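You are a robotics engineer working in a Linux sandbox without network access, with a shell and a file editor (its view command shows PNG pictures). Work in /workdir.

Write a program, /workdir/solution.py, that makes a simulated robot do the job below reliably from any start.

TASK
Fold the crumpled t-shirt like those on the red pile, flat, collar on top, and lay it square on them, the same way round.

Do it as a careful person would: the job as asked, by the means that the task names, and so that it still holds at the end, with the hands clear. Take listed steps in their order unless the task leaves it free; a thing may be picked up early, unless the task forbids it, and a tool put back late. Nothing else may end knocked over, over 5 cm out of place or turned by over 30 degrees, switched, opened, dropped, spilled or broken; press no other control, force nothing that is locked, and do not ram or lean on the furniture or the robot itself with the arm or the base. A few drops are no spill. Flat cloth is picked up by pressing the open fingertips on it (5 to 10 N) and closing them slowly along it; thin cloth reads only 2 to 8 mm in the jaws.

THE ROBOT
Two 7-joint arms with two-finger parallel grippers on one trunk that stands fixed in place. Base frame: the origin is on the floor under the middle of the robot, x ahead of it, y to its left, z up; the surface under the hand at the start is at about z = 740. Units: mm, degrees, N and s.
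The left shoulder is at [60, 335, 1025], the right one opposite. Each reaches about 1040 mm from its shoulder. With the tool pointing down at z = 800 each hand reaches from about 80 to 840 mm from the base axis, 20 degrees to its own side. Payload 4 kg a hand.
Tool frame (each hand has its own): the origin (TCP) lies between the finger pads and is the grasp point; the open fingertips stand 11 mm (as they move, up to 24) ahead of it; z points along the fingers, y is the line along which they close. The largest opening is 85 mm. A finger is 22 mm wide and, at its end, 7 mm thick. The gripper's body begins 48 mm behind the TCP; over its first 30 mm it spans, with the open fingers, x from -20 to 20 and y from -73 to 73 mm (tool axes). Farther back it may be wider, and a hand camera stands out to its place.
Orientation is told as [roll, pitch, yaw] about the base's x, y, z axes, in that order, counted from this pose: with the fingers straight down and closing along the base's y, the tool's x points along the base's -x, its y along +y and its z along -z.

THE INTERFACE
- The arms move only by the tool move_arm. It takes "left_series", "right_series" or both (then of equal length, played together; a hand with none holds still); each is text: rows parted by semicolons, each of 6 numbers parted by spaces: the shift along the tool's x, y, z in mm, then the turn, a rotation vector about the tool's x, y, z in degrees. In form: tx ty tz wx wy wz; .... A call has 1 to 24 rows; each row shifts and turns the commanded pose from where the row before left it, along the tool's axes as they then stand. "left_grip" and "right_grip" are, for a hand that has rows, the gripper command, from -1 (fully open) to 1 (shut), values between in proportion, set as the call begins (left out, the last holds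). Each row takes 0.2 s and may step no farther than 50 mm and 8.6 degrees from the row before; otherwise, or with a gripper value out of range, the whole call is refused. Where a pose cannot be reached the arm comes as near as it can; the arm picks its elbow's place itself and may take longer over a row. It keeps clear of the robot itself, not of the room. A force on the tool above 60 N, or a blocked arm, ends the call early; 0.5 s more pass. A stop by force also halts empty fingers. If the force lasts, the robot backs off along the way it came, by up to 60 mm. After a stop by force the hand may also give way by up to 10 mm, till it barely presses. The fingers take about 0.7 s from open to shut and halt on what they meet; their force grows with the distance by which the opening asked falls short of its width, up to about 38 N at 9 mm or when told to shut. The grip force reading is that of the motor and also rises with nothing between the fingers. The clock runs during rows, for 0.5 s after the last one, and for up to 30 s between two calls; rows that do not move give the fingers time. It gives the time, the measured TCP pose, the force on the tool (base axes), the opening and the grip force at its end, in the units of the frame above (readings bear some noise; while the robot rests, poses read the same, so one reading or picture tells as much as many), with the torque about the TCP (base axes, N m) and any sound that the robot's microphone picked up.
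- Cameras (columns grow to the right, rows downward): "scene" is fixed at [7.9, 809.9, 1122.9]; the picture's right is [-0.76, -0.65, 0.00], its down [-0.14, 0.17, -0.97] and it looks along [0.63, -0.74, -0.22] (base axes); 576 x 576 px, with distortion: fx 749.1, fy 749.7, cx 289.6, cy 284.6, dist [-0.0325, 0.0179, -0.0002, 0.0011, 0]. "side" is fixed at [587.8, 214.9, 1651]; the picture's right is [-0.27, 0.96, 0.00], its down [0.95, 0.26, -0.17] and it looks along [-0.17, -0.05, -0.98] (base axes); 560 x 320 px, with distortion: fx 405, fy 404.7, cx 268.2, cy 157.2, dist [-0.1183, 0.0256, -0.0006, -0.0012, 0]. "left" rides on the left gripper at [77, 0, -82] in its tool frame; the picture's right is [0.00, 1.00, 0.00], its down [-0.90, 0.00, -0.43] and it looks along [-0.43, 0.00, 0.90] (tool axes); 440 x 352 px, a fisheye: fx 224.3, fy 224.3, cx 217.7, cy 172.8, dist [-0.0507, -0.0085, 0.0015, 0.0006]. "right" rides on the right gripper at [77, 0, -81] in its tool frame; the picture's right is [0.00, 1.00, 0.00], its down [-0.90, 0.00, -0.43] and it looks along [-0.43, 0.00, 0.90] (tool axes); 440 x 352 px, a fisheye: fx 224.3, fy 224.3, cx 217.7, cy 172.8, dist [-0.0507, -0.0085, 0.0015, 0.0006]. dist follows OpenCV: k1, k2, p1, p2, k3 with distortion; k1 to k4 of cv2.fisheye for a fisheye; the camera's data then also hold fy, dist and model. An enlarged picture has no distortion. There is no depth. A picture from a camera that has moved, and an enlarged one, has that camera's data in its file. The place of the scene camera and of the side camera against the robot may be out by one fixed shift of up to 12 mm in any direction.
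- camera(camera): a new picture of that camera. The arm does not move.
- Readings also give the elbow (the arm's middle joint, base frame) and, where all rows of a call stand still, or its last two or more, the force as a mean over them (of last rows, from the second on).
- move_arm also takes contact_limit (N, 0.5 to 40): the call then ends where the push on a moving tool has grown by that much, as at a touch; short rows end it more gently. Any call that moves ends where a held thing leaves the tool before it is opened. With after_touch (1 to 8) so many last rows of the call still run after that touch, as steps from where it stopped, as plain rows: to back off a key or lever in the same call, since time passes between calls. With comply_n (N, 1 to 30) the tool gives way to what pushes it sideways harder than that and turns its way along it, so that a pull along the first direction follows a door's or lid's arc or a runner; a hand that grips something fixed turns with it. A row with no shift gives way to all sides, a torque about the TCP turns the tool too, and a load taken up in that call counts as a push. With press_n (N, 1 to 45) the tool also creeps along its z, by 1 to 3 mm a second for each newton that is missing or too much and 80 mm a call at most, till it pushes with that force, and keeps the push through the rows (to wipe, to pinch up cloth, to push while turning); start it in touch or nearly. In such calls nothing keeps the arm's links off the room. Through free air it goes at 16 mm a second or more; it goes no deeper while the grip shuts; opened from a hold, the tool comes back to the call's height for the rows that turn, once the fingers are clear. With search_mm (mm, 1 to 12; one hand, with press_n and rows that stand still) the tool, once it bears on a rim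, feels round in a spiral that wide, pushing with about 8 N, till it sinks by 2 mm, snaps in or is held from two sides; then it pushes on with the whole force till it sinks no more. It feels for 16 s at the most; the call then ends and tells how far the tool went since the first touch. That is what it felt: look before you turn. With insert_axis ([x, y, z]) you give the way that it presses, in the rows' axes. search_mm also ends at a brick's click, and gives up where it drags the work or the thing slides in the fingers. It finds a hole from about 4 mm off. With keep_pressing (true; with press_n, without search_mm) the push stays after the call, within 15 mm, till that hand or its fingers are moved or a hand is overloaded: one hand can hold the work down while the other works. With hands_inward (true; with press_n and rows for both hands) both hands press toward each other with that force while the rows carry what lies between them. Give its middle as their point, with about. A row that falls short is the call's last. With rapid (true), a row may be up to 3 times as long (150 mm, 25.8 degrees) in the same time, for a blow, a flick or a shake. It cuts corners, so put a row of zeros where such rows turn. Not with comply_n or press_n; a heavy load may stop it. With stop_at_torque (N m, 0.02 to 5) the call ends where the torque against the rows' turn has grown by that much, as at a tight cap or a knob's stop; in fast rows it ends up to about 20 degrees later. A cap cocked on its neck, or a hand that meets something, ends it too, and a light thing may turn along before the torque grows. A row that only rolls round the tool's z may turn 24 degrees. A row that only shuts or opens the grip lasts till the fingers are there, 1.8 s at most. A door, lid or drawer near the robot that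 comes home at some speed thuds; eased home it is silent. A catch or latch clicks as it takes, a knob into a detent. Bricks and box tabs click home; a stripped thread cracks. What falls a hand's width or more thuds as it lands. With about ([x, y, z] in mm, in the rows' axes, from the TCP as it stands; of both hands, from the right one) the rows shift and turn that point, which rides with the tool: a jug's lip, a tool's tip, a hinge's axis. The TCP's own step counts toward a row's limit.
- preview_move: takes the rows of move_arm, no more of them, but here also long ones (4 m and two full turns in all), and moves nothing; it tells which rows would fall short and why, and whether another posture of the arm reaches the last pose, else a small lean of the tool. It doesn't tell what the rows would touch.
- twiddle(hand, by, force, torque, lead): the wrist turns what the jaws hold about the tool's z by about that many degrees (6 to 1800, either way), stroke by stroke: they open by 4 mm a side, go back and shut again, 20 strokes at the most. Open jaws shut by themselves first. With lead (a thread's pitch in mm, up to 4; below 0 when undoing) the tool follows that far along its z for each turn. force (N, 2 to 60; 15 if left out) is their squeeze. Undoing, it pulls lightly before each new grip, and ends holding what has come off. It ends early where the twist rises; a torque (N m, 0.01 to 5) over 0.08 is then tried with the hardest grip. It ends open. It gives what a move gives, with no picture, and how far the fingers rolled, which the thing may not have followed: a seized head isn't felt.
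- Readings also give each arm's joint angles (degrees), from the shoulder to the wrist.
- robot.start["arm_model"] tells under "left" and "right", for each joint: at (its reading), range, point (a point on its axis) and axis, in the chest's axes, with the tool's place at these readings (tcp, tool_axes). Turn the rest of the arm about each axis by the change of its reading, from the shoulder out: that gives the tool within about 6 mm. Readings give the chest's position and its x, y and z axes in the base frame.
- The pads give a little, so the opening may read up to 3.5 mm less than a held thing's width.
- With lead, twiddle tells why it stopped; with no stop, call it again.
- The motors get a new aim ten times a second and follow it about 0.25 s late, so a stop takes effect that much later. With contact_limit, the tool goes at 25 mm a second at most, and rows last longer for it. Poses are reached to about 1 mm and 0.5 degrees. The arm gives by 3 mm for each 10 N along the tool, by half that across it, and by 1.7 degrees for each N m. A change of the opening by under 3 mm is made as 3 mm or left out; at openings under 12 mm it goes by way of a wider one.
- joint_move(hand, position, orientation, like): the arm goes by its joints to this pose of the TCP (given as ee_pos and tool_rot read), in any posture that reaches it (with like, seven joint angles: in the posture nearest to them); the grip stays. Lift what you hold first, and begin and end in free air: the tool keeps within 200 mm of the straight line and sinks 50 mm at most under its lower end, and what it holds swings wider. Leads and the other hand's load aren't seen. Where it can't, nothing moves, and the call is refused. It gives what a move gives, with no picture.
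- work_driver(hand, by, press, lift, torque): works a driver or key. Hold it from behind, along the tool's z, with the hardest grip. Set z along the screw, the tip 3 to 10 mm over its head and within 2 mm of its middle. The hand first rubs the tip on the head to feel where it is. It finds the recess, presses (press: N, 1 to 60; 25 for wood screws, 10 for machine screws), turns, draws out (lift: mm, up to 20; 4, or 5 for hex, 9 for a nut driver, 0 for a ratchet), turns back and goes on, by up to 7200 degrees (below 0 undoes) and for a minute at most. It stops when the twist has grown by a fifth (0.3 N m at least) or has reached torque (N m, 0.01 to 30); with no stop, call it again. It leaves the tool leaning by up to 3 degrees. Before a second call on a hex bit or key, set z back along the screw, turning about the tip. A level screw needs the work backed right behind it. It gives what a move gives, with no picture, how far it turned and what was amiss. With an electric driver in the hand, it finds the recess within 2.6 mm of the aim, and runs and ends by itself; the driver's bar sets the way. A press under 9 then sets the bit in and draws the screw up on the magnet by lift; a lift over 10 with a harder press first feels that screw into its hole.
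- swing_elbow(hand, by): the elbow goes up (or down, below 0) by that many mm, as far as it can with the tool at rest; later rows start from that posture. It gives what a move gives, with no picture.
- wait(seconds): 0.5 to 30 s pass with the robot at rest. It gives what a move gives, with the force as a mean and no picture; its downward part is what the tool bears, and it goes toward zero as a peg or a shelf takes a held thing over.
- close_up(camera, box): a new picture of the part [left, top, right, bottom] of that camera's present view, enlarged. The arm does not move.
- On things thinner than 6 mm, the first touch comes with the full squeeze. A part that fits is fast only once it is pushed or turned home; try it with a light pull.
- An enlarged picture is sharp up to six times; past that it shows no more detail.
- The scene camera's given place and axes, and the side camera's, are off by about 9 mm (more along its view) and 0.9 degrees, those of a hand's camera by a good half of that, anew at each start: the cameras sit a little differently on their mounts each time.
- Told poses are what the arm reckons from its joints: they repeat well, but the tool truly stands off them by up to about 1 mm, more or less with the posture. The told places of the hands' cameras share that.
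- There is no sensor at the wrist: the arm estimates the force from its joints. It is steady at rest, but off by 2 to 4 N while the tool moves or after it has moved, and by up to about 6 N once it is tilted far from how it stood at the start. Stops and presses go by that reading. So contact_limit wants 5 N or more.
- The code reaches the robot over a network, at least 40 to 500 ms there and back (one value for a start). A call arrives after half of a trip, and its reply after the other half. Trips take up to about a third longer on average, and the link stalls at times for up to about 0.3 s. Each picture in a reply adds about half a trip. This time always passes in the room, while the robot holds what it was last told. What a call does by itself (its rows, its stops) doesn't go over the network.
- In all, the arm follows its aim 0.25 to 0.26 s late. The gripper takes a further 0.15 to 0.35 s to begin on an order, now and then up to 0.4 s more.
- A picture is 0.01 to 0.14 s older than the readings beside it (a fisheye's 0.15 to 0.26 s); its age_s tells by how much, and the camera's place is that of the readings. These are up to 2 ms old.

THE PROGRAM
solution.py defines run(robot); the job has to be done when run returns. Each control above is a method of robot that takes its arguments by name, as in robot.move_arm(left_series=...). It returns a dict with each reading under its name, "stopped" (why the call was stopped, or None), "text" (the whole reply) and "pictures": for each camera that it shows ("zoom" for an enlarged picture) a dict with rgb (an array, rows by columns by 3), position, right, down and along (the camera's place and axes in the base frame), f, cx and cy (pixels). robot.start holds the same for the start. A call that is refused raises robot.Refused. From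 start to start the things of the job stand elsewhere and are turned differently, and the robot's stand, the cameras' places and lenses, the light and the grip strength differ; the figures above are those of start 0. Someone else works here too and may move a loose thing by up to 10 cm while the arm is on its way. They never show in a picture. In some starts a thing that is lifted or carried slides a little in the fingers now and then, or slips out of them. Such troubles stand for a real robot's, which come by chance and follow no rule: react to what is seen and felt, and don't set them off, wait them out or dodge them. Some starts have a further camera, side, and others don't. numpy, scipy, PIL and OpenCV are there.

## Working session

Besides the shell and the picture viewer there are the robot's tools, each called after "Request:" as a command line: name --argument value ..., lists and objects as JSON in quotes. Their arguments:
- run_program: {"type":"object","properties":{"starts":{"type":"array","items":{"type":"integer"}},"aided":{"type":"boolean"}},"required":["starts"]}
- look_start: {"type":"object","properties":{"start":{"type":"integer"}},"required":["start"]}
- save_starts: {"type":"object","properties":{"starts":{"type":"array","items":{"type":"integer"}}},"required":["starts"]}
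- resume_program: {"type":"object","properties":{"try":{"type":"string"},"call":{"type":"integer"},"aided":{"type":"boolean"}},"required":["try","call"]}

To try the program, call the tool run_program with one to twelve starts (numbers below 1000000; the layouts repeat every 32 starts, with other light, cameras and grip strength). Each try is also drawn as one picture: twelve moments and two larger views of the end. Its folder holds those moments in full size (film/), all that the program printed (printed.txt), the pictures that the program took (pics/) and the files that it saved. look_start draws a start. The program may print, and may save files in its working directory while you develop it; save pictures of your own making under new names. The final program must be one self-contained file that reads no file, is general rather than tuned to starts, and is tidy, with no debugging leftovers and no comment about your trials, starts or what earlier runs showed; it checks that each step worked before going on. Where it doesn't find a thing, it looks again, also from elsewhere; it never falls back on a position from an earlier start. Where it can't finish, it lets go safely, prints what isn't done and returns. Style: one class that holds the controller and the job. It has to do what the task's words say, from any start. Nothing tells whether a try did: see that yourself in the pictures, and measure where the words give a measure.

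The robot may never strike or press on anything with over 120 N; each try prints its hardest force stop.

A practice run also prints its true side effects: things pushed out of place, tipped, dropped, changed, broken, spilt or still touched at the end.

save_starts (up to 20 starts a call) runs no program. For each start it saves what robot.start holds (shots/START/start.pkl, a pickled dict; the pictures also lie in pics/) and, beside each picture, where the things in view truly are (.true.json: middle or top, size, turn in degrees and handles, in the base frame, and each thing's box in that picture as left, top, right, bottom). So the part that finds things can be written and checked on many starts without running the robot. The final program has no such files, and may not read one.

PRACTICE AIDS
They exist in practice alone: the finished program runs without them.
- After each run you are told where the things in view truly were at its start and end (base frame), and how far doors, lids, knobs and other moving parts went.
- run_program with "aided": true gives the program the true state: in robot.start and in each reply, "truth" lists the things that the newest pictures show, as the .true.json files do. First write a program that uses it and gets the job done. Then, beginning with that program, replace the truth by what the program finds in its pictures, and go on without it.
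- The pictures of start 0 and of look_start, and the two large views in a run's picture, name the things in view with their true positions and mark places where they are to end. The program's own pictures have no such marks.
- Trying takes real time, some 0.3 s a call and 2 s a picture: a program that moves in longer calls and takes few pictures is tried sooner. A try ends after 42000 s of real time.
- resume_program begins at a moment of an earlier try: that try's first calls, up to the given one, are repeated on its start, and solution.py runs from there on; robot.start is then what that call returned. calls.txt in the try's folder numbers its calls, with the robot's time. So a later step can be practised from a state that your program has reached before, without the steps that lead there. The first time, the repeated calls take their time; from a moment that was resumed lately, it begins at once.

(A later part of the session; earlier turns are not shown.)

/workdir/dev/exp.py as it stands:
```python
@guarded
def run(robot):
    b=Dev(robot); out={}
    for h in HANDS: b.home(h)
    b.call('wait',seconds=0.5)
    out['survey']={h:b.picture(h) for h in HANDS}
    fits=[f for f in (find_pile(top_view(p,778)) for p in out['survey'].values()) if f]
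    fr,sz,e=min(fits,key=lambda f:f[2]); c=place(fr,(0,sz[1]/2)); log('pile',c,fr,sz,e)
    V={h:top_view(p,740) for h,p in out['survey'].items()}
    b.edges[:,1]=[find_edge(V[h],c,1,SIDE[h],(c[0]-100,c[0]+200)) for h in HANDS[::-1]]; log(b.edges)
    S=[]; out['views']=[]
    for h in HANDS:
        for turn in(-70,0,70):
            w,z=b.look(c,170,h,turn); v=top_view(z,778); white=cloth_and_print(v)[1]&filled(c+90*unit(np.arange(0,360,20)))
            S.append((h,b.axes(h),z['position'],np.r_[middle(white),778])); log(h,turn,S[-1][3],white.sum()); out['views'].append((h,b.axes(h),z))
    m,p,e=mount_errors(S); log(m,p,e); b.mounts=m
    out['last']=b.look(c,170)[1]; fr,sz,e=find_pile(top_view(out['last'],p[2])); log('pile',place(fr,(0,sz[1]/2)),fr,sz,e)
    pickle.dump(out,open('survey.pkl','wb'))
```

View /workdir/dev/v.png

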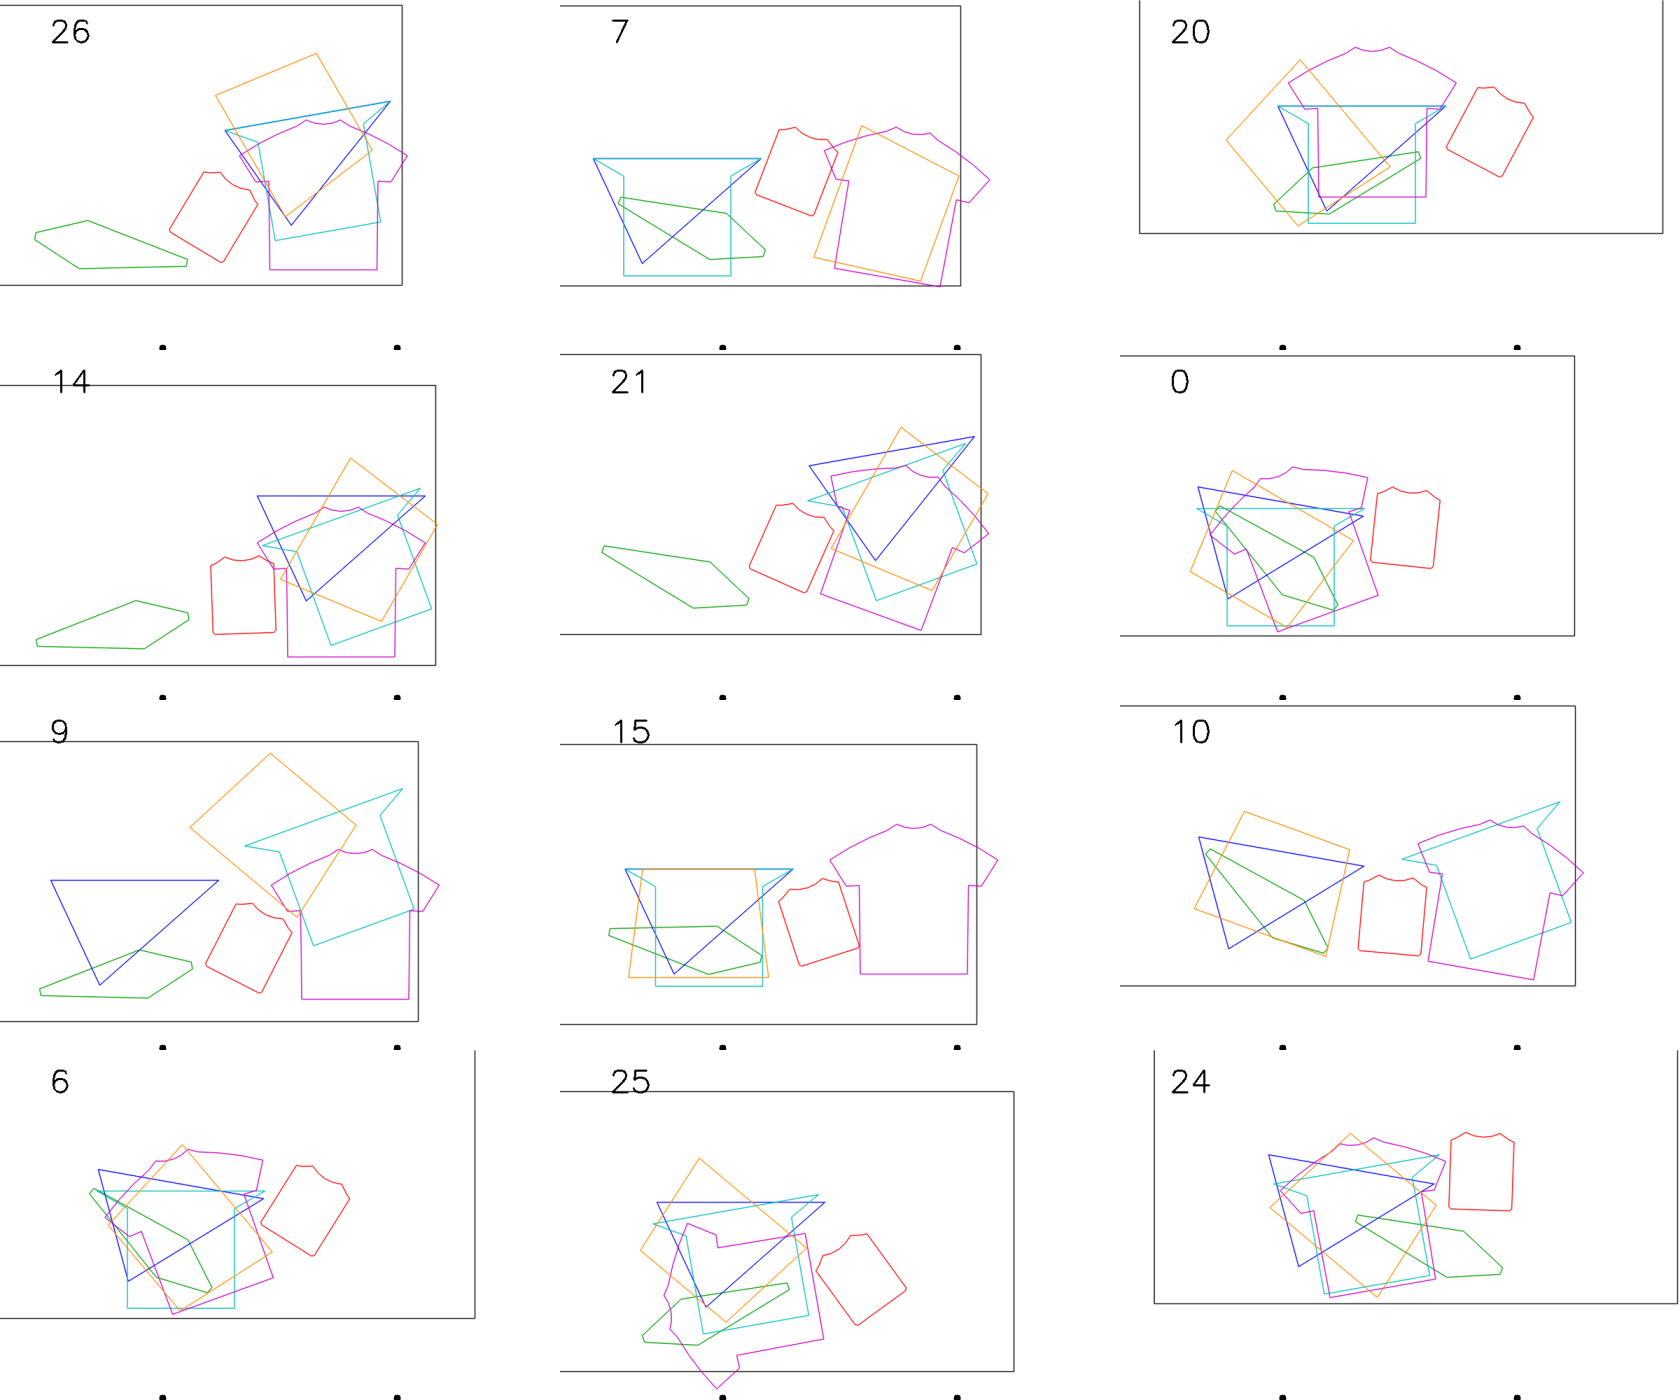

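```bash
cd /workdir; ls; ls dev dev/src; wc -l dev/src/*; cat dev/mk.sh; cat dev/src/a_head.py
```

```text
__pycache__
dev
pics
runs
shots
solution.py
start0
dev:
E.pkl
base0.py
base1.py
exp.py
exp011.py
exp012.py
exp013.py
geo.py
kin.py
lay.py
lg.py
lib.py
mk.sh
mont.py
ov0.png
ov1.png
ov2.png
ov2.py
ov3.png
overview.py
show.sh
src
src_old
t.py
tab.png
v.png
v1.png

dev/src:
a_head.py
b_see.py
c_ctl.py
d_job.py
e_job.py
y_dev.py
  224 dev/src/a_head.py
  239 dev/src/b_see.py
  316 dev/src/c_ctl.py
  176 dev/src/d_job.py
  127 dev/src/e_job.py
   49 dev/src/y_dev.py
 1131 total
cd /workdir; cat dev/src/*.py ${1:-dev/exp.py} > solution.py; python3 -m py_compile solution.py; date
"""Folds a crumpled t-shirt like those on the pile and lays it square on them.

The shirt is hung up and laid out again until it lies flat with its print up. Then both sides
are tucked under, and it is picked up across its middle, which halves it, and laid on the pile.

A hand pose is six numbers: the place of the fingertips, then yaw (the side that the hand's
camera is on), pitch (about the closing line) and roll, in degrees. A frame is a place on the
table and a heading; its coordinates run to the left of that heading and back against it.
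"""
import itertools

import cv2
import numpy as np
from scipy import ndimage, optimize
from scipy.spatial.transform import Rotation

HANDS = ("left", "right")
OTHER = {"left": "right", "right": "left"}
SIDE = {"left": 1, "right": -1}
TABLE = 740.0


# Plane geometry

def unit(degrees):
    a = np.radians(degrees)
    return np.stack([np.cos(a), np.sin(a)], -1)


def heading(v):
    return np.degrees(np.arctan2(v[..., 1], v[..., 0]))


def wrap(degrees, period=360):
    return (degrees + period / 2) % period - period / 2


def length(v):
    return np.linalg.norm(v, axis=-1)


def place(frame, points):
    """A frame's coordinates as places on the table."""
    points = np.asarray(points, float)
    return frame[..., :2] + points[..., :1] * unit(frame[..., 2] + 90) - points[..., 1:2] * unit(frame[..., 2])


def within(frame, points):
    """Places on the table in a frame's coordinates."""
    return (points - frame[:2]) @ np.stack([unit(frame[2] + 90), -unit(frame[2])], -1)


def box_distance(points, low, high):
    """The distance of points from a box, negative inside it."""
    beyond = np.maximum(low - points, points - high)
    return length(np.maximum(beyond, 0)) + np.minimum(beyond.max(-1), 0)


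def mirrored(half):
    half = np.array(half, float)
    return np.vstack([half, np.c_[-half[::-1, 0], half[::-1, 1:]]])


def resample(polygon, spacing):
    ring = np.vstack([polygon, polygon[:1]])
    run = np.r_[0, np.cumsum(length(np.diff(ring, axis=0)))]
    at = np.linspace(0, run[-1], int(run[-1] / spacing), endpoint=False)
    return np.stack([np.interp(at, run, ring[:, k]) for k in (0, 1)], -1)


# The arms

SHOULDER = {"left": np.array([60.0, 335.0, 1025.0]), "right": np.array([60.0, -335.0, 1025.0])}
UPPER_ARM, FOREARM, HAND_LENGTH, FINGERTIP = 420.0, 315.0, 309.5, 24.0
# Balls that cover a hand, the fingers last: place in the tool's axes, and radius.
HAND_BALLS = np.array([(0, 0, -245, 46), (0, 0, -185, 46), (0, 0, -130, 44), (0, 35, -70, 32),
                       (0, -35, -70, 32), (77, 0, -90, 28), (58, 22, -175, 26),
                       (58, -22, -175, 26), (0, 0, -10, 22)], float)
RADII = np.r_[55, 62, 68, 62, 56, 52, 50, HAND_BALLS[:, 3]]
MOST_STRAIN = 4
# The degrees by which yaw, pitch and roll may readily differ at each pose of a lay.
NEAT_GIVE = np.array([(20, 40, 10), (12, 40, 0), (25, 40, 30), (25, 50, 40), (25, 50, 40), (20, 40, 30),
                      (15, 30, 15), (30, 40, 40)], float)
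LOOSE_GIVE = np.array([(30, 40, 10), (25, 40, 0), (50, 40, 30)] + [(90, 50, 50)] * 3 + [(90, 35, 30), (90, 40, 40)], float)


def tip_offset(axes):
    """From the TCP to the point under the fingertips that is level with their lowest edge."""
    offset = FINGERTIP * axes[..., 2]
    offset[..., 2] -= 11 * np.abs(axes[..., 2, 0]) + 4 * np.abs(axes[..., 2, 1])
    return offset


def tool_frame(pose):
    """The TCP and the tool's axes (as columns) of one hand pose or of many."""
    pose = np.asarray(pose, float)
    angles = pose[..., [3, 5, 4]].reshape(-1, 3) * [1, 1, -1]
    axes = Rotation.from_euler("ZXY", angles, degrees=True).as_matrix() * [1, -1, -1]
    axes = axes.reshape(pose.shape[:-1] + (3, 3))
    return pose[..., :3] - tip_offset(axes), axes


def arm_model(hand, pose, clearance):
    """Ball centres along an arm, and by how far it is past its own limits and the room's."""
    tcp, axes = tool_frame(pose)
    shoulder = SHOULDER[hand]
    wrist = tcp - HAND_LENGTH * axes[..., 2]
    reach = length(wrist - shoulder)
    out = (wrist - shoulder) / reach[..., None]
    span = np.clip(reach, 200, UPPER_ARM + FOREARM - 2)[..., None]
    along = (UPPER_ARM ** 2 - FOREARM ** 2 + span ** 2) / (2 * span)
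    up = np.array([0, 0, 1.0]) - out * out[..., 2:]
    elbow = shoulder + along * out + np.sqrt(UPPER_ARM ** 2 - along ** 2) * up / length(up)[..., None]
    links = [shoulder + t * (elbow - shoulder) for t in (0.35, 0.7, 1)]
    links += [elbow + t * (wrist - elbow) for t in (0.25, 0.5, 0.75, 1)]
    palm = tcp[..., None, :] + HAND_BALLS[:, :3] @ np.swapaxes(axes, -1, -2)
    forearm = (wrist - elbow) / length(wrist - elbow)[..., None]
    bend = np.degrees(np.arccos(np.clip((forearm * axes[..., 2]).sum(-1), -1, 1)))
    twist = np.abs(wrap(pose[..., 3] - heading(pose[..., :2] - shoulder[:2])))
    balls = np.concatenate([np.stack(links, -2), palm], -2)
    crowded = (RADII + 10 - clearance(balls))[..., :-1].max(-1)
    excess = np.stack([(reach - 720) / 2, (300 - reach) / 4, (bend - 106) / 1.5,
                       (twist - 125) / 4, crowded / 2], -1)
    return balls, np.maximum(excess, 0)


def strain(poses, clearance):
    """By how far both arms are past their limits or too near each other, at each pose."""
    (left, a), (right, b) = (arm_model(hand, poses[hand], clearance) for hand in HANDS)
    square = ((left ** 2).sum(-1)[..., :, None] + (right ** 2).sum(-1)[..., None, :]
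              - 2 * left @ np.swapaxes(right, -1, -2))
    gap = np.sqrt(np.maximum(square, 1)) - RADII[:, None] - RADII
    return np.concatenate([a, b, np.maximum(25 - gap.min(-1), 0) / 4], -1)


def ease(wanted, give, clearance, rounds=12):
    """Turns the hands as little as needed for both arms to follow their tracks.

    wanted and give hold, for each hand, poses and the degrees by which each angle may
    readily differ. Returns the poses, the cost of the changes and the strain that is left.
    """
    base = np.stack([wanted[hand] for hand in HANDS])
    base[..., 3] = np.unwrap(base[..., 3], period=360)
    scale = np.stack([give[hand] for hand in HANDS])
    free = np.flatnonzero(scale > 0)

    def poses_at(x):
        change = np.zeros((len(x), scale.size))
        change[:, free] = x
        change = change.reshape((-1,) + scale.shape) * scale
        return base + np.concatenate([0 * change, change], -1), change

    def strain_along(poses):
        between = [poses[:, :, :-1] + t * np.diff(poses, axis=2) for t in (1 / 3, 2 / 3)]
        return strain(dict(zip(HANDS, np.swapaxes(np.concatenate([poses] + between, 2), 0, 1))), clearance)

    def residuals(x):
        poses, change = poses_at(x)
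        drift = np.diff(change, axis=2) / [30, 18, 30]
        return np.hstack([x, drift.reshape(len(x), -1), strain_along(poses).reshape(len(x), -1)])

    x = np.zeros(len(free))
    for _ in range(rounds):
        r = residuals(x + np.vstack([0 * x, 1e-3 * np.eye(len(x))]))
        jacobian = (r[1:] - r[0]).T / 1e-3
        step = -np.linalg.solve(jacobian.T @ jacobian, jacobian.T @ r[0])
        tries = x + np.array([0, 0.05, 0.15, 0.35, 0.65, 1])[:, None] * step
        costs = (residuals(tries) ** 2).sum(1)
        x = tries[costs.argmin()]
        if costs.min() > 0.995 * costs[0]:
            break
    poses = poses_at(x[None])[0]
    return dict(zip(HANDS, poses[0])), float(costs.min()), float(strain_along(poses).max())


def turned_round(track):
    """The same track with the hand's camera on the other side."""
    return np.asarray(track, float) * [1, 1, 1, 1, -1, -1] + [0, 0, 0, 180, 0, 0]


def effort_table(heights, yaws):
    """How hard places are to reach, by their distance from the shoulder, height and the hand's yaw."""
    far, high, yaw, lean = np.meshgrid(np.arange(0, 1400, 20), heights, yaws, np.arange(-47, 70, 5), indexing="ij")
    poses = np.stack([60 + far, 335 + 0 * far, TABLE + high, yaw, lean, 0 * far], -1).astype(float)
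    excess = arm_model("left", poses, lambda points: points[..., 2] - TABLE)[1]
    return np.minimum((lean / 30) ** 2 + (excess ** 2).sum(-1) / 4, 300).min(-1).squeeze()


CARRY_EFFORT, PINCH_EFFORT = effort_table(np.arange(0, 640, 20), [0]), effort_table([0], np.arange(0, 91, 10))


def effort(tips, yaws=None):
    """A quick estimate of how hard it is to have the given hands at these places and heights.

    With yaws, they are to pinch there, and so can lean in one direction only.
    """
    total = 0
    for hand, tip in tips.items():
        arm = tip[..., :2] - SHOULDER[hand][:2]
        table, index = CARRY_EFFORT, tip[..., 2] / 20
        if yaws is not None:
            table, index = PINCH_EFFORT, np.abs(wrap(yaws[hand] - heading(arm), 180)) / 10
        total += ndimage.map_coordinates(table, [length(arm) / 20, index], order=1, mode="nearest")
        if OTHER[hand] in tips:
            other = tips[OTHER[hand]][..., :2] - SHOULDER[hand][:2]
            beside = SIDE[hand] * (other[..., 0] * arm[..., 1] - other[..., 1] * arm[..., 0]) / length(arm)
            before = np.clip((length(arm) - length(other)) / 150, 0, 1)
            total += (before * np.maximum(150 + 0.1 * tip[..., 2] - beside, 0) / 35) ** 2
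    return total


def shared_effort(frames, points, yaw=None):
    """The effort of two points of each frame, for both ways to share them out; yaw is the frame's own."""
    tips = np.swapaxes(raised(frames, points), 0, 1)
    yaws = None if yaw is None else dict.fromkeys(HANDS, frames[:, 2] + yaw)
    return np.array([effort(dict(zip(order, tips)), yaws) for order in (HANDS, HANDS[::-1])])


def raised(frames, points):
    """Points given as two frame coordinates and a height, in each of many frames."""
    points = np.asarray(points, float)
    flat = place(frames[:, None], points)
    return np.dstack([flat, np.broadcast_to(points[:, 2], flat.shape[:2])])
```

```bash
cd /workdir; cat dev/src/b_see.py
```

```text
# The shirt, in a frame at its collar

HALF_OUTLINE = np.array([(0, 12), (25, 9), (49, 0), (75, 17), (130, 40), (185, 68), (240, 102),
                         (193, 177), (156, 175), (153, 428)], float)
OUTLINE = mirrored(HALF_OUTLINE)
HALF_BODY, SHIRT_LENGTH = HALF_OUTLINE[-1]
SLEEVE_TIP, PRINT_MIDDLE = HALF_OUTLINE[6], np.array([0.0, 122.0])


def tucked(points, left, right):
    """Outline points as they lie once the sides beyond these two lines are folded away."""
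    x = np.clip(points[:, 0], right, left)
    top = np.interp(np.abs(x), *HALF_OUTLINE[:7].T)
    return np.stack([x, np.maximum(points[:, 1], top)], -1)


def packet_outline(width, depth):
    """The outline of a folded shirt."""
    shoulder = (width / 2, np.interp(width / 2, *HALF_OUTLINE[:7].T))
    return mirrored([*HALF_OUTLINE[:4], shoulder, (width / 2, depth - 6), (width / 2 - 6, depth)])


# Pictures. Top views have GRID millimetres a pixel, x up and y to the left, from this corner.

GRID, CORNER, VIEW_SHAPE = 2.0, np.array([1100.0, 1100.0]), (500, 1050)


def to_table(cells):
    return CORNER - GRID * np.asarray(cells, float)


def to_cells(points):
    return (CORNER - np.asarray(points, float)) / GRID


VIEW_POINTS = to_table(np.moveaxis(np.indices(VIEW_SHAPE), 0, -1))


def project(picture, points):
    """Pixels of points in the base frame; those out of sight get negative ones."""
    d = points - np.asarray(picture["position"])
    x, y, z = (d @ np.asarray(picture[axis]) for axis in ("right", "down", "along"))
    if picture.get("model") == "fisheye":
        radius = np.hypot(x, y) + 1e-9
        angle = np.arctan2(radius, z)
        scale = angle * np.polyval([*picture["dist"][::-1], 1], angle ** 2) / radius
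        hidden = angle > 1.3
    else:
        scale, hidden = 1 / np.maximum(z, 1e-6), z <= 0
    pixels = np.stack([x * scale * picture["f"] + picture["cx"],
                       y * scale * picture.get("fy", picture["f"]) + picture["cy"]], -1)
    pixels[hidden] = -1e4
    return pixels


def top_view(picture, height):
    """The picture as it falls on a level plane; black where it shows nothing."""
    pixels = project(picture, np.dstack([VIEW_POINTS, np.full(VIEW_SHAPE, height)])).astype(np.float32)
    return cv2.remap(np.ascontiguousarray(picture["rgb"]), pixels[..., 0], pixels[..., 1], cv2.INTER_LINEAR)


def regions(mask, least):
    """The connected parts of a mask that cover so many square millimetres, the largest first."""
    labels, count = ndimage.label(mask)
    sizes = np.bincount(labels.ravel(), minlength=count + 1)[1:] * GRID ** 2
    return [labels == k + 1 for k in np.argsort(-sizes) if sizes[k] >= least]


def area(mask):
    return mask.sum() * GRID ** 2


def middle(mask):
    return VIEW_POINTS[mask].mean(0)


def filled(polygon):
    mask = np.zeros(VIEW_SHAPE, np.uint8)
    cv2.fillPoly(mask, [np.round(to_cells(polygon)[:, ::-1] * 16).astype(np.int32)], 1, shift=4)
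    return mask > 0


def grown(mask, by):
    return cv2.distanceTransform((~mask).astype(np.uint8), cv2.DIST_L2, 5) <= by / GRID


def contour(mask):
    """The outer edge of a mask's largest part, anticlockwise, in steps of 4 mm."""
    found = cv2.findContours(mask.astype(np.uint8), cv2.RETR_EXTERNAL, cv2.CHAIN_APPROX_NONE)[0]
    points = to_table(max(found, key=cv2.contourArea)[:, 0, ::-1])
    points = ndimage.gaussian_filter1d(points, 1, axis=0, mode="wrap")
    return resample(points if cv2.contourArea(points.astype(np.float32), True) > 0 else points[::-1], 4)


def edge_distance(mask):
    """A function that gives the distance of table points from the mask's edge, negative inside."""
    inside = mask.astype(np.uint8)
    field = cv2.distanceTransform(1 - inside, cv2.DIST_L2, 5) - cv2.distanceTransform(inside, cv2.DIST_L2, 5)
    field = GRID * (field - np.sign(field) / 2)
    return lambda points: ndimage.map_coordinates(field, np.moveaxis(to_cells(points), -1, 0), order=1, mode="nearest")


def red_mask(image):
    r, g, b = np.moveaxis(cv2.GaussianBlur(image.astype(np.float32), (0, 0), 0.8), -1, 0)
    return (r > 1.55 * g + 5) & (r > 1.4 * b + 5)


def cloth_and_print(view):
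    """Where a top view shows cloth, and where the white print on it."""
    red = red_mask(view)
    holes = ndimage.binary_fill_holes(red) & ~red
    for gap in regions(holes, 5000):
        holes &= ~gap
    bright = view[..., 1] > (1.7 * np.median(view[..., 1][red]) if red.any() else 0)
    return red | holes, holes & bright


def find_edge(views, inside, axis, sign, span):
    """The coordinate at which the table ends, going from a point on it along one base axis.

    span is the range of the other coordinate over which the edge is looked for.
    """
    first, last = np.sort((CORNER[1 - axis] - np.array(span)) / GRID).astype(int)
    steps = []
    for view in views:
        shade = np.log(cv2.GaussianBlur(view.astype(np.float32), (0, 0), 1.5) + 8)
        step = np.abs(np.roll(shade, 4, axis) - np.roll(shade, -4, axis)).max(-1)
        steps.append(np.where(grown(red_mask(view), 40) | grown(view.max(-1) == 0, 16), 0, step))
    profile = np.percentile(np.moveaxis(np.max(steps, 0), axis, 0)[:, max(first, 0):last], 30, axis=1)
    cells = np.arange(int(to_cells(inside)[axis]), 4 if sign > 0 else len(profile) - 5, -sign)
    found = np.flatnonzero(profile[cells] > 0.06)
    cells = cells[found[0]:found[0] + 9] if len(found) else cells[-1:]
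    return CORNER[axis] - GRID * cells[profile[cells].argmax()]


def mount_errors(sightings):
    """How each hand's camera truly sits, from views of one point.

    A sighting is a hand, its tool's axes, its camera's told place and a point on the line of
    sight. Returns a shift and a turn for each hand, the point, and the largest misfit.
    """
    spread = np.array([3, 3, 3, 0.3, 0.3, 0.3])

    def misfit(p):
        errors = []
        for hand, axes, position, seen in sightings:
            mount = p[3:].reshape(2, 6)[HANDS.index(hand)] * spread
            ray = Rotation.from_rotvec(axes @ mount[3:], degrees=True).apply(seen - position)
            errors += list(np.cross(p[:3] - position - axes @ mount[:3], ray / length(ray)))
        return np.r_[errors, p[3:]]

    fit = optimize.least_squares(misfit, np.r_[sightings[0][3], np.zeros(12)])
    return dict(zip(HANDS, fit.x[3:].reshape(2, 6) * spread)), fit.x[:3], np.abs(fit.fun[:-12]).max()


def robust_fit(misfit, start):
    """Fits a frame and further lengths, heeding outliers less and less."""
    for scale in (12, 3):
        start = optimize.least_squares(misfit, start, loss="cauchy", f_scale=scale,
                                       x_scale=[1, 1, 0.3] + [1] * (len(start) - 3)).x
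    return start


def fit_packet(mask, centre, headings):
    """Frame, width and depth of the folded shirt round that place, and the fit's mean error."""
    distance, size = edge_distance(mask), np.array([180.0, 220.0])
    points = resample(packet_outline(*size), 6)

    def misfit(p):
        return np.r_[distance(place(p[:3], points * p[3:] / size)), 0.3 * (p[3:] - size)]

    fits = [robust_fit(misfit, np.r_[centre + size[1] / 2 * unit(a), a, size]) for a in headings]
    return min(((p[:3], p[3:], np.minimum(np.abs(misfit(p)), 8).mean()) for p in fits), key=lambda fit: fit[2])


def find_pile(view, near=None):
    """The best fit of a folded shirt round any print in the view (or near a place), or None."""
    cloth, white = cloth_and_print(view)
    prints = [middle(part & white) for part in regions(grown(white, 12), 3000)]
    fits = [fit_packet(cloth, centre, range(0, 360, 45)) for centre in prints
            if near is None or length(centre - near) < 170]
    return min((fit for fit in fits if fit[2] < 4), key=lambda fit: fit[2], default=None)


def fit_outline(mask, frame, lines, visible):
    """Fits the shirt's outline to the mask; lines holds the fold line of each tucked side.

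    Returns the frame, the lines, and the outline's visible points with their errors.
    """
    distance, points = edge_distance(mask), resample(OUTLINE, 8)

    def outline(p):
        limit = {1: 999, -1: 999, **dict(zip(lines, p[3:]))}
        return tucked(points, limit[1], -limit[-1])

    def misfit(p):
        return distance(place(p[:3], outline(p))) * weight

    p = np.r_[frame, list(lines.values())]
    seen = visible(place(p[:3], outline(p)))
    weight = seen * np.where(np.abs(outline(p)[:, 0]) > HALF_BODY + 8, 0.4, 1)
    p = robust_fit(misfit, p)
    return p[:3], dict(zip(lines, p[3:])), outline(p)[seen], distance(place(p[:3], outline(p)))[seen]


def corners(edge):
    """The indices of a contour's outward corners, and by how many degrees it turns at each point."""
    turn = wrap(heading(np.roll(edge, -9, 0) - edge) - heading(edge - np.roll(edge, 9, 0)))
    return np.flatnonzero((turn > 45) & (turn == ndimage.maximum_filter1d(turn, 15, mode="wrap"))), turn


def find_hem(mask):
    """The hem's corners, the shirt's left one first, if it lies stretched out; else None."""
    edge, distance = contour(mask), edge_distance(mask)
    best, found = 1.0, None
    for i, j in itertools.permutations(corners(edge)[0], 2):
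        width, up = length(edge[j] - edge[i]), heading(edge[j] - edge[i]) + 90
        if 250 < width < 335 and (j - i) % len(edge) * 4 < 1.25 * width:
            bow = np.abs(distance(np.linspace(edge[i], edge[j], 20))).mean()
            sides = [edge[(i - 32) % len(edge)] - edge[(i - 8) % len(edge)],
                     edge[(j + 32) % len(edge)] - edge[(j + 8) % len(edge)]]
            slant = np.abs(wrap(heading(np.array(sides)) - up)).max()
            score = max(bow / 16, slant / 28, abs(width - 2 * HALF_BODY) / 60)
            if score < best:
                best, found = score, (edge[i], edge[j])
    return found


def find_pinch(mask, tip, yaws=range(0, 180, 15)):
    """For each hand, place and yaw of the pinch nearest to a tip that has both fingertips on the cloth."""
    offsets = np.stack(np.meshgrid(*[np.arange(-90, 91, 3)] * 2, yaws), -1).reshape(-1, 3)
    frames = offsets + np.r_[tip, 0]
    fingers = place(frames[:, None], mirrored([(19, -8), (19, 8)]))
    cost = length(offsets[:, :2]) + 2 * np.maximum(edge_distance(mask)(fingers) + 4, 0).sum(-1)
    places = np.c_[frames[:, :2], np.zeros(len(frames))]
    return {hand: frames[(cost + np.minimum(3 * effort({hand: places}, {hand: frames[:, 2]}), 25)).argmin()]
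            for hand in HANDS}
```

```bash
cd /workdir; cat dev/src/c_ctl.py
```

```text
class Trouble(Exception):
    """A step didn't go as planned."""


class ShirtFolder:
    """The controller of both arms, and the job."""

    def __init__(self, robot):
        self.robot = robot
        self.state = dict(robot.start)
        self.mounts = {hand: np.zeros(6) for hand in HANDS}
        self.edges = np.array([[150.0, -350.0], [950.0, 450.0]])
        self.pile, self.pile_size, self.pile_top = None, None, TABLE + 36
        self.shirt_place = None

    # The room

    @property
    def pile_middle(self):
        return place(self.pile, (0, self.pile_size[1] / 2))

    def pile_distance(self, points):
        """The distance of places on the table from the pile, negative on it."""
        half, depth = self.pile_size[0] / 2 + 8, self.pile_size[1] + 8
        return box_distance(within(self.pile, points), np.array([-half, -8]), np.array([half, depth]))

    def table_margin(self, points):
        return -box_distance(points, *self.edges)

    def clearance(self, points):
        """The distance of points from the table, the pile and what may stand round the table."""
        x, y, z = np.moveaxis(points, -1, 0)
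        (_, right), (far, left) = self.edges
        free = np.minimum.reduce([z - TABLE, far - x, left + 220 - y, y - right + 220])
        if self.pile is None:
            return free
        return np.minimum(free, np.hypot(np.maximum(self.pile_distance(points[..., :2]), 0),
                                         np.maximum(z - self.pile_top - 6, 0)))

    # Moving the arms

    def call(self, control, **arguments):
        try:
            reply = getattr(self.robot, control)(**arguments)
        except self.robot.Refused as refusal:
            raise Trouble(f"{control} was refused: {refusal}") from None
        self.state.update(reply)
        return reply

    def axes(self, hand):
        return Rotation.from_euler("xyz", self.state[hand + "_tool_rot"], degrees=True).as_matrix() * [-1, 1, -1]

    def pose(self, hand):
        axes = self.axes(hand)
        yaw, roll, pitch = Rotation.from_matrix(axes * [1, -1, -1]).as_euler("ZXY", degrees=True)
        return np.r_[self.state[hand + "_ee_pos"] + tip_offset(axes), yaw, -pitch, roll]

    def holds(self, hand):
        return 0.7 < self.state[hand + "_width"] < 18

    def rows_for(self, tracks, step, turn):
        """The poses, row by row, that take the hands along their tracks together."""
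        stops = {}
        for hand, track in tracks.items():
            stops[hand] = np.vstack([self.pose(hand), track])
            out = heading(stops[hand][:, :2] - SHOULDER[hand][:2])
            stops[hand][:, 3] = out + wrap(stops[hand][:, 3] - out)
        stops = np.stack(list(stops.values()), 1)
        rows = []
        for a, b in zip(stops, stops[1:]):
            for count in itertools.count(1):
                poses = np.linspace(a, b, count + 1)
                tcp, axes = tool_frame(poses)
                cosine = ((axes[1:] * axes[:-1]).sum((-1, -2)) - 1) / 2
                if length(np.diff(tcp, axis=0)).max() <= step and cosine.min() >= np.cos(np.radians(turn)):
                    break
            rows += list(poses[1:])
        return dict(zip(tracks, np.swapaxes(rows, 0, 1)))

    def series(self, hand, poses):
        tcp, axes = tool_frame(np.vstack([self.pose(hand), poses]))
        back = np.swapaxes(axes[:-1], 1, 2)
        shifts = (back @ np.diff(tcp, axis=0)[..., None])[..., 0]
        turns = Rotation.from_matrix(back @ axes[1:]).as_rotvec(degrees=True)
        return ";".join(" ".join(f"{v:.3f}" for v in row) for row in np.hstack([shifts, turns]))

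    def move(self, tracks, step=45, opening=None, rest=0, **options):
        """Takes the hands through their poses. Returns whether a touch (contact_limit) ended it."""
        if step > 50:
            options["rapid"] = True
        if opening is not None:
            options.update({hand + "_grip": 1 - 2 * opening / 85 for hand in tracks})
        while True:
            rows = self.rows_for(tracks, step, 22 if step > 50 else 7.5)
            rows = {hand: np.vstack([poses] + [poses[-1:]] * rest) for hand, poses in rows.items()}
            part = {hand: poses[:24] for hand, poses in rows.items()}
            stopped = self.call("move_arm", **{hand + "_series": self.series(hand, poses)
                                               for hand, poses in part.items()}, **options)["stopped"]
            if stopped and "contact_limit" in options and "as was asked" in stopped:
                return True
            if stopped:
                raise Trouble(f"the arm {stopped}")
            for hand, poses in part.items():
                if length(self.pose(hand)[:3] - poses[-1, :3]) > 16:
                    raise Trouble(f"the {hand} hand fell short")
            tracks, rest = {hand: poses[24:] for hand, poses in rows.items()}, 0
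            if not len(next(iter(tracks.values()))):
                return False

    def grip(self, hands, opening):
        self.call("move_arm", **{hand + "_series": "0 0 0 0 0 0" for hand in hands},
                  **{hand + "_grip": 1 - 2 * opening / 85 for hand in hands})

    def parked(self, hand):
        y = np.clip(SIDE[hand] * 620, self.edges[0, 1] - 80, self.edges[1, 1] + 80)
        return np.array([380, y, TABLE + 330, SIDE[hand] * 30, 0, 0], float)

    def eased(self, tracks, give):
        """Tracks turned as far as reach and clearance demand, their cost and the strain left.

        A hand without a track is taken to be parked.
        """
        count = len(next(iter(tracks.values())))
        wanted = {hand: np.array(tracks.get(hand, [self.parked(hand)] * count), float) for hand in HANDS}
        gives = {hand: np.broadcast_to(give, (count, 3)) * float(hand in tracks) for hand in HANDS}
        poses, cost, left = ease(wanted, gives, self.clearance)
        return {hand: poses[hand] for hand in tracks}, cost, left

    def best_plan(self, tracks, give):
        """Like eased, with each hand's camera on the side that suits the arms best."""
        plans = [(None, np.inf, np.inf)]
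        for flips in itertools.product((False, True), repeat=len(tracks)):
            wanted = {hand: turned_round(track) if flip else np.array(track, float)
                      for (hand, track), flip in zip(tracks.items(), flips)}
            twist = [np.abs(wrap(w[:, 3] - heading(w[:, :2] - SHOULDER[hand][:2]))).max()
                     for hand, w in wanted.items()]
            if max(twist) < 170:
                poses, cost, left = self.eased(wanted, give)
                plans.append((poses, cost + sum(twist) / 200, left))
        return min(plans, key=lambda plan: plan[1])

    def shared_plan(self, tracks, give):
        """The best plan for two tracks, whichever hand takes which, and the strain left in it."""
        plan, _, left = min((self.best_plan(dict(zip(order, tracks)), give) for order in (HANDS, HANDS[::-1])),
                            key=lambda plan: plan[1])
        return plan, left

    def travel(self, goals, **options):
        """A quick move through free air; a hand without a goal is parked."""
        goals = {hand: goals.get(hand, self.parked(hand)) for hand in HANDS}
        tracks = self.rows_for({hand: [pose] for hand, pose in goals.items()}, 250, 50)
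        count = len(tracks["left"])
        tracks = self.eased(tracks, np.full((count, 3), 25.0))[0]
        self.move(tracks, step=135, **options)

    def home(self, hand):
        """Takes an arm over the table with its elbow up and its camera facing outward."""
        tcp, axes = tool_frame([400, SIDE[hand] * 280, TABLE + 450, 0, 28, 0])
        turn = Rotation.from_matrix(axes * [-1, 1, -1]).as_euler("xyz", degrees=True)
        self.call("joint_move", hand=hand, position=tcp.tolist(), orientation=turn.tolist(),
                  like=[0, 10, 0, 75, 0, 75, 0])

    # Handling cloth. A plan holds each hand's poses: over the pinch, at the pinch, those that
    # carry the cloth, and one that leads away after it is let go.

    def touch_down(self, poses):
        """Lowers the hands to their poses, each of them stopping early where it meets something."""
        if self.move({hand: [pose] for hand, pose in poses.items()}, step=10, contact_limit=13):
            for hand, pose in poses.items():
                if len(poses) > 1 and self.state[hand + "_ft_force"][2] < 8:
                    self.touch_down({hand: pose})

    def pinch(self, plan, opening):
        """Presses the open fingertips on the cloth and closes them; once more, deeper, on a miss."""
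        self.travel({hand: poses[0] for hand, poses in plan.items()}, opening=opening)
        empty = list(plan)
        for deeper in (0, 1.5):
            self.move({hand: [plan[hand][1] + [0, 0, 22, 0, 0, 0]] for hand in empty}, opening=opening)
            self.touch_down({hand: plan[hand][1] - [0, 0, deeper, 0, 0, 0] for hand in empty})
            self.grip(empty, 0)
            empty = [hand for hand in plan if not self.holds(hand)]
            if not empty:
                return
        self.grip(plan, opening)
        raise Trouble("a pinch missed the cloth")

    def lay_down(self, tracks, step, release):
        """Follows the tracks to their last pose but one, lets go and leaves by the last."""
        self.move({hand: poses[:-1] for hand, poses in tracks.items()}, step=step)
        self.grip(tracks, release)
        self.move({hand: poses[-1:] for hand, poses in tracks.items()})

    def carry(self, plan, opening, step, release):
        self.pinch(plan, opening)
        self.lay_down({hand: poses[2:] for hand, poses in plan.items()}, step, release)

    # Looking

    def picture(self, hand, box=None):
        """A picture from a hand's camera, or a part of it enlarged, with the camera's true place."""
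        if box is None:
            picture = dict(self.call("camera", camera=hand)["pictures"][hand])
        else:
            picture = dict(self.call("close_up", camera=hand, box=box)["pictures"]["zoom"])
        axes, mount = self.axes(hand), self.mounts[hand]
        picture["position"] = picture["position"] + axes @ mount[:3]
        for axis in ("right", "down", "along"):
            picture[axis] = Rotation.from_rotvec(axes @ mount[3:], degrees=True).apply(picture[axis])
        return picture

    def look(self, centre, half, hand=None, turn=0):
        """Holds a hand over a place; returns its camera's whole picture and that place enlarged."""
        hand = hand or ("left" if centre[1] > 0 else "right")
        out = heading(centre - SHOULDER[hand][:2])
        back = max(45, length(centre - SHOULDER[hand][:2]) - 580)
        lean = np.degrees(np.arctan2(back - 45, 520)) * unit(turn)
        self.travel({hand: np.r_[centre - back * unit(out), TABLE + 440, out + turn, 18 + lean[0], -lean[1]]},
                    opening=85, rest=2)
        whole = self.picture(hand)
        rim = project(whole, np.c_[centre + half * unit(np.arange(0, 360, 30)), np.full(12, TABLE)])
        size = whole["rgb"].shape[1::-1]
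        box = np.r_[np.clip(rim.min(0), 0, size), np.clip(rim.max(0), 0, size)]
        return whole, self.picture(hand, [int(v) for v in box])

    def survey(self):
        """Finds the pile, the table's edges and, roughly, the shirt."""
        for hand in HANDS:
            self.home(hand)
        self.call("wait", seconds=0.5)
        pictures = {hand: self.picture(hand) for hand in HANDS}
        elsewhere = (self.look(np.array([550.0, y]), 300)[0] for y in (-250, 250, 1, 550))
        for group in itertools.chain([pictures.values()], ([picture] for picture in elsewhere)):
            fits = [fit for fit in (find_pile(top_view(picture, self.pile_top)) for picture in group) if fit]
            if fits:
                break
        else:
            raise Trouble("the pile wasn't found")
        self.pile, self.pile_size, _ = min(fits, key=lambda fit: fit[2])
        views, centre = {hand: top_view(picture, TABLE) for hand, picture in pictures.items()}, self.pile_middle
        ends = [find_edge([views[hand]], centre, 1, SIDE[hand], centre[0] + [-80, 250]) for hand in HANDS[::-1]]
        self.edges = np.c_[[find_edge(views.values(), centre, 0, sign, ends) for sign in (-1, 1)], ends]
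        self.calibrate()
        self.shirt_place = self.shirt_hint(pictures.values())

    def calibrate(self):
        """Finds how the hands' cameras sit, and the pile's height, from views of its print."""
        for _ in range(3):
            self.measure_pile()
            near_pile = self.pile_distance(VIEW_POINTS) < 0
            sightings = []
            for hand, turn in itertools.product(HANDS, (-70, 0, 70)):
                picture = self.look(self.pile_middle, 170, hand, turn)[1]
                white = cloth_and_print(top_view(picture, self.pile_top))[1] & near_pile
                if area(white) > 500:
                    sightings.append((hand, self.axes(hand), picture["position"], np.r_[middle(white), self.pile_top]))
            if len(sightings) > 4:
                mounts, point, misfit = mount_errors(sightings)
                if misfit < 2.5:
                    self.mounts, self.pile_top = mounts, point[2]
                    break
        self.measure_pile()

    def measure_pile(self):
        """Brings the pile's frame and size up to date from straight above."""
        for hand, half in ((None, 190), (None, 300), ("left", 300), ("right", 300)):
            fit = find_pile(top_view(self.look(self.pile_middle, half, hand)[1], self.pile_top), self.pile_middle)
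            if fit:
                before = self.pile_middle
                self.pile, self.pile_size, _ = fit
                if length(self.pile_middle - before) < 40:
                    return
        if not fit:
            raise Trouble("the pile isn't to be seen")

    def pile_shadow(self, picture):
        """What the pile covers in a picture's top view of the table."""
        foot = place(self.pile, packet_outline(*self.pile_size))
        eye = picture["position"]
        top = eye[:2] + (foot - eye[:2]) * (eye[2] - TABLE) / (eye[2] - self.pile_top)
        return grown(filled(cv2.convexHull(np.vstack([foot, top]).astype(np.float32))[:, 0]), 14)

    def loose_cloth(self, picture):
        """The largest piece of cloth beside the pile in a picture (or None), and the print in it."""
        cloth, white = cloth_and_print(top_view(picture, TABLE + 3))
        cloth &= ~self.pile_shadow(picture) & (self.table_margin(VIEW_POINTS) > -100)
        parts = regions(ndimage.binary_opening(cloth, iterations=2), 6000)
        if not parts:
            return None, white
        shirt = regions(cloth & grown(parts[0], 10), 0)[0]
        return shirt, white & shirt

    def shirt_hint(self, pictures):
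        """About where these pictures show the shirt, or None."""
        found = [mask for mask in (self.loose_cloth(picture)[0] for picture in pictures) if mask is not None]
        return middle(max(found, key=area)) if found else None

    def see_shirt(self):
        """The shirt's mask and its print in a top view, seen from straight above."""
        elsewhere = [np.array([self.edges[0, 0] + 330, y]) for y in np.linspace(*self.edges[:, 1], 6)[1:-1]]
        for _ in range(8):
            if self.shirt_place is None and not elsewhere:
                break
            centre = elsewhere.pop(0) if self.shirt_place is None else self.shirt_place
            whole, enlarged = self.look(centre, 320)
            fit = find_pile(top_view(whole, self.pile_top), self.pile_middle)
            if fit and length(place(fit[0], (0, fit[1][1] / 2)) - self.pile_middle) > 30:
                self.measure_pile()
                continue
            self.shirt_place = self.shirt_hint([whole])
            shirt, white = self.loose_cloth(enlarged)
            if shirt is not None and self.shirt_place is not None and length(self.shirt_place - centre) < 130:
                if not (grown(shirt, 5) & (top_view(enlarged, TABLE + 3).max(-1) == 0)).any():
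                    return shirt, white
        raise Trouble("the shirt wasn't found on the table")
```

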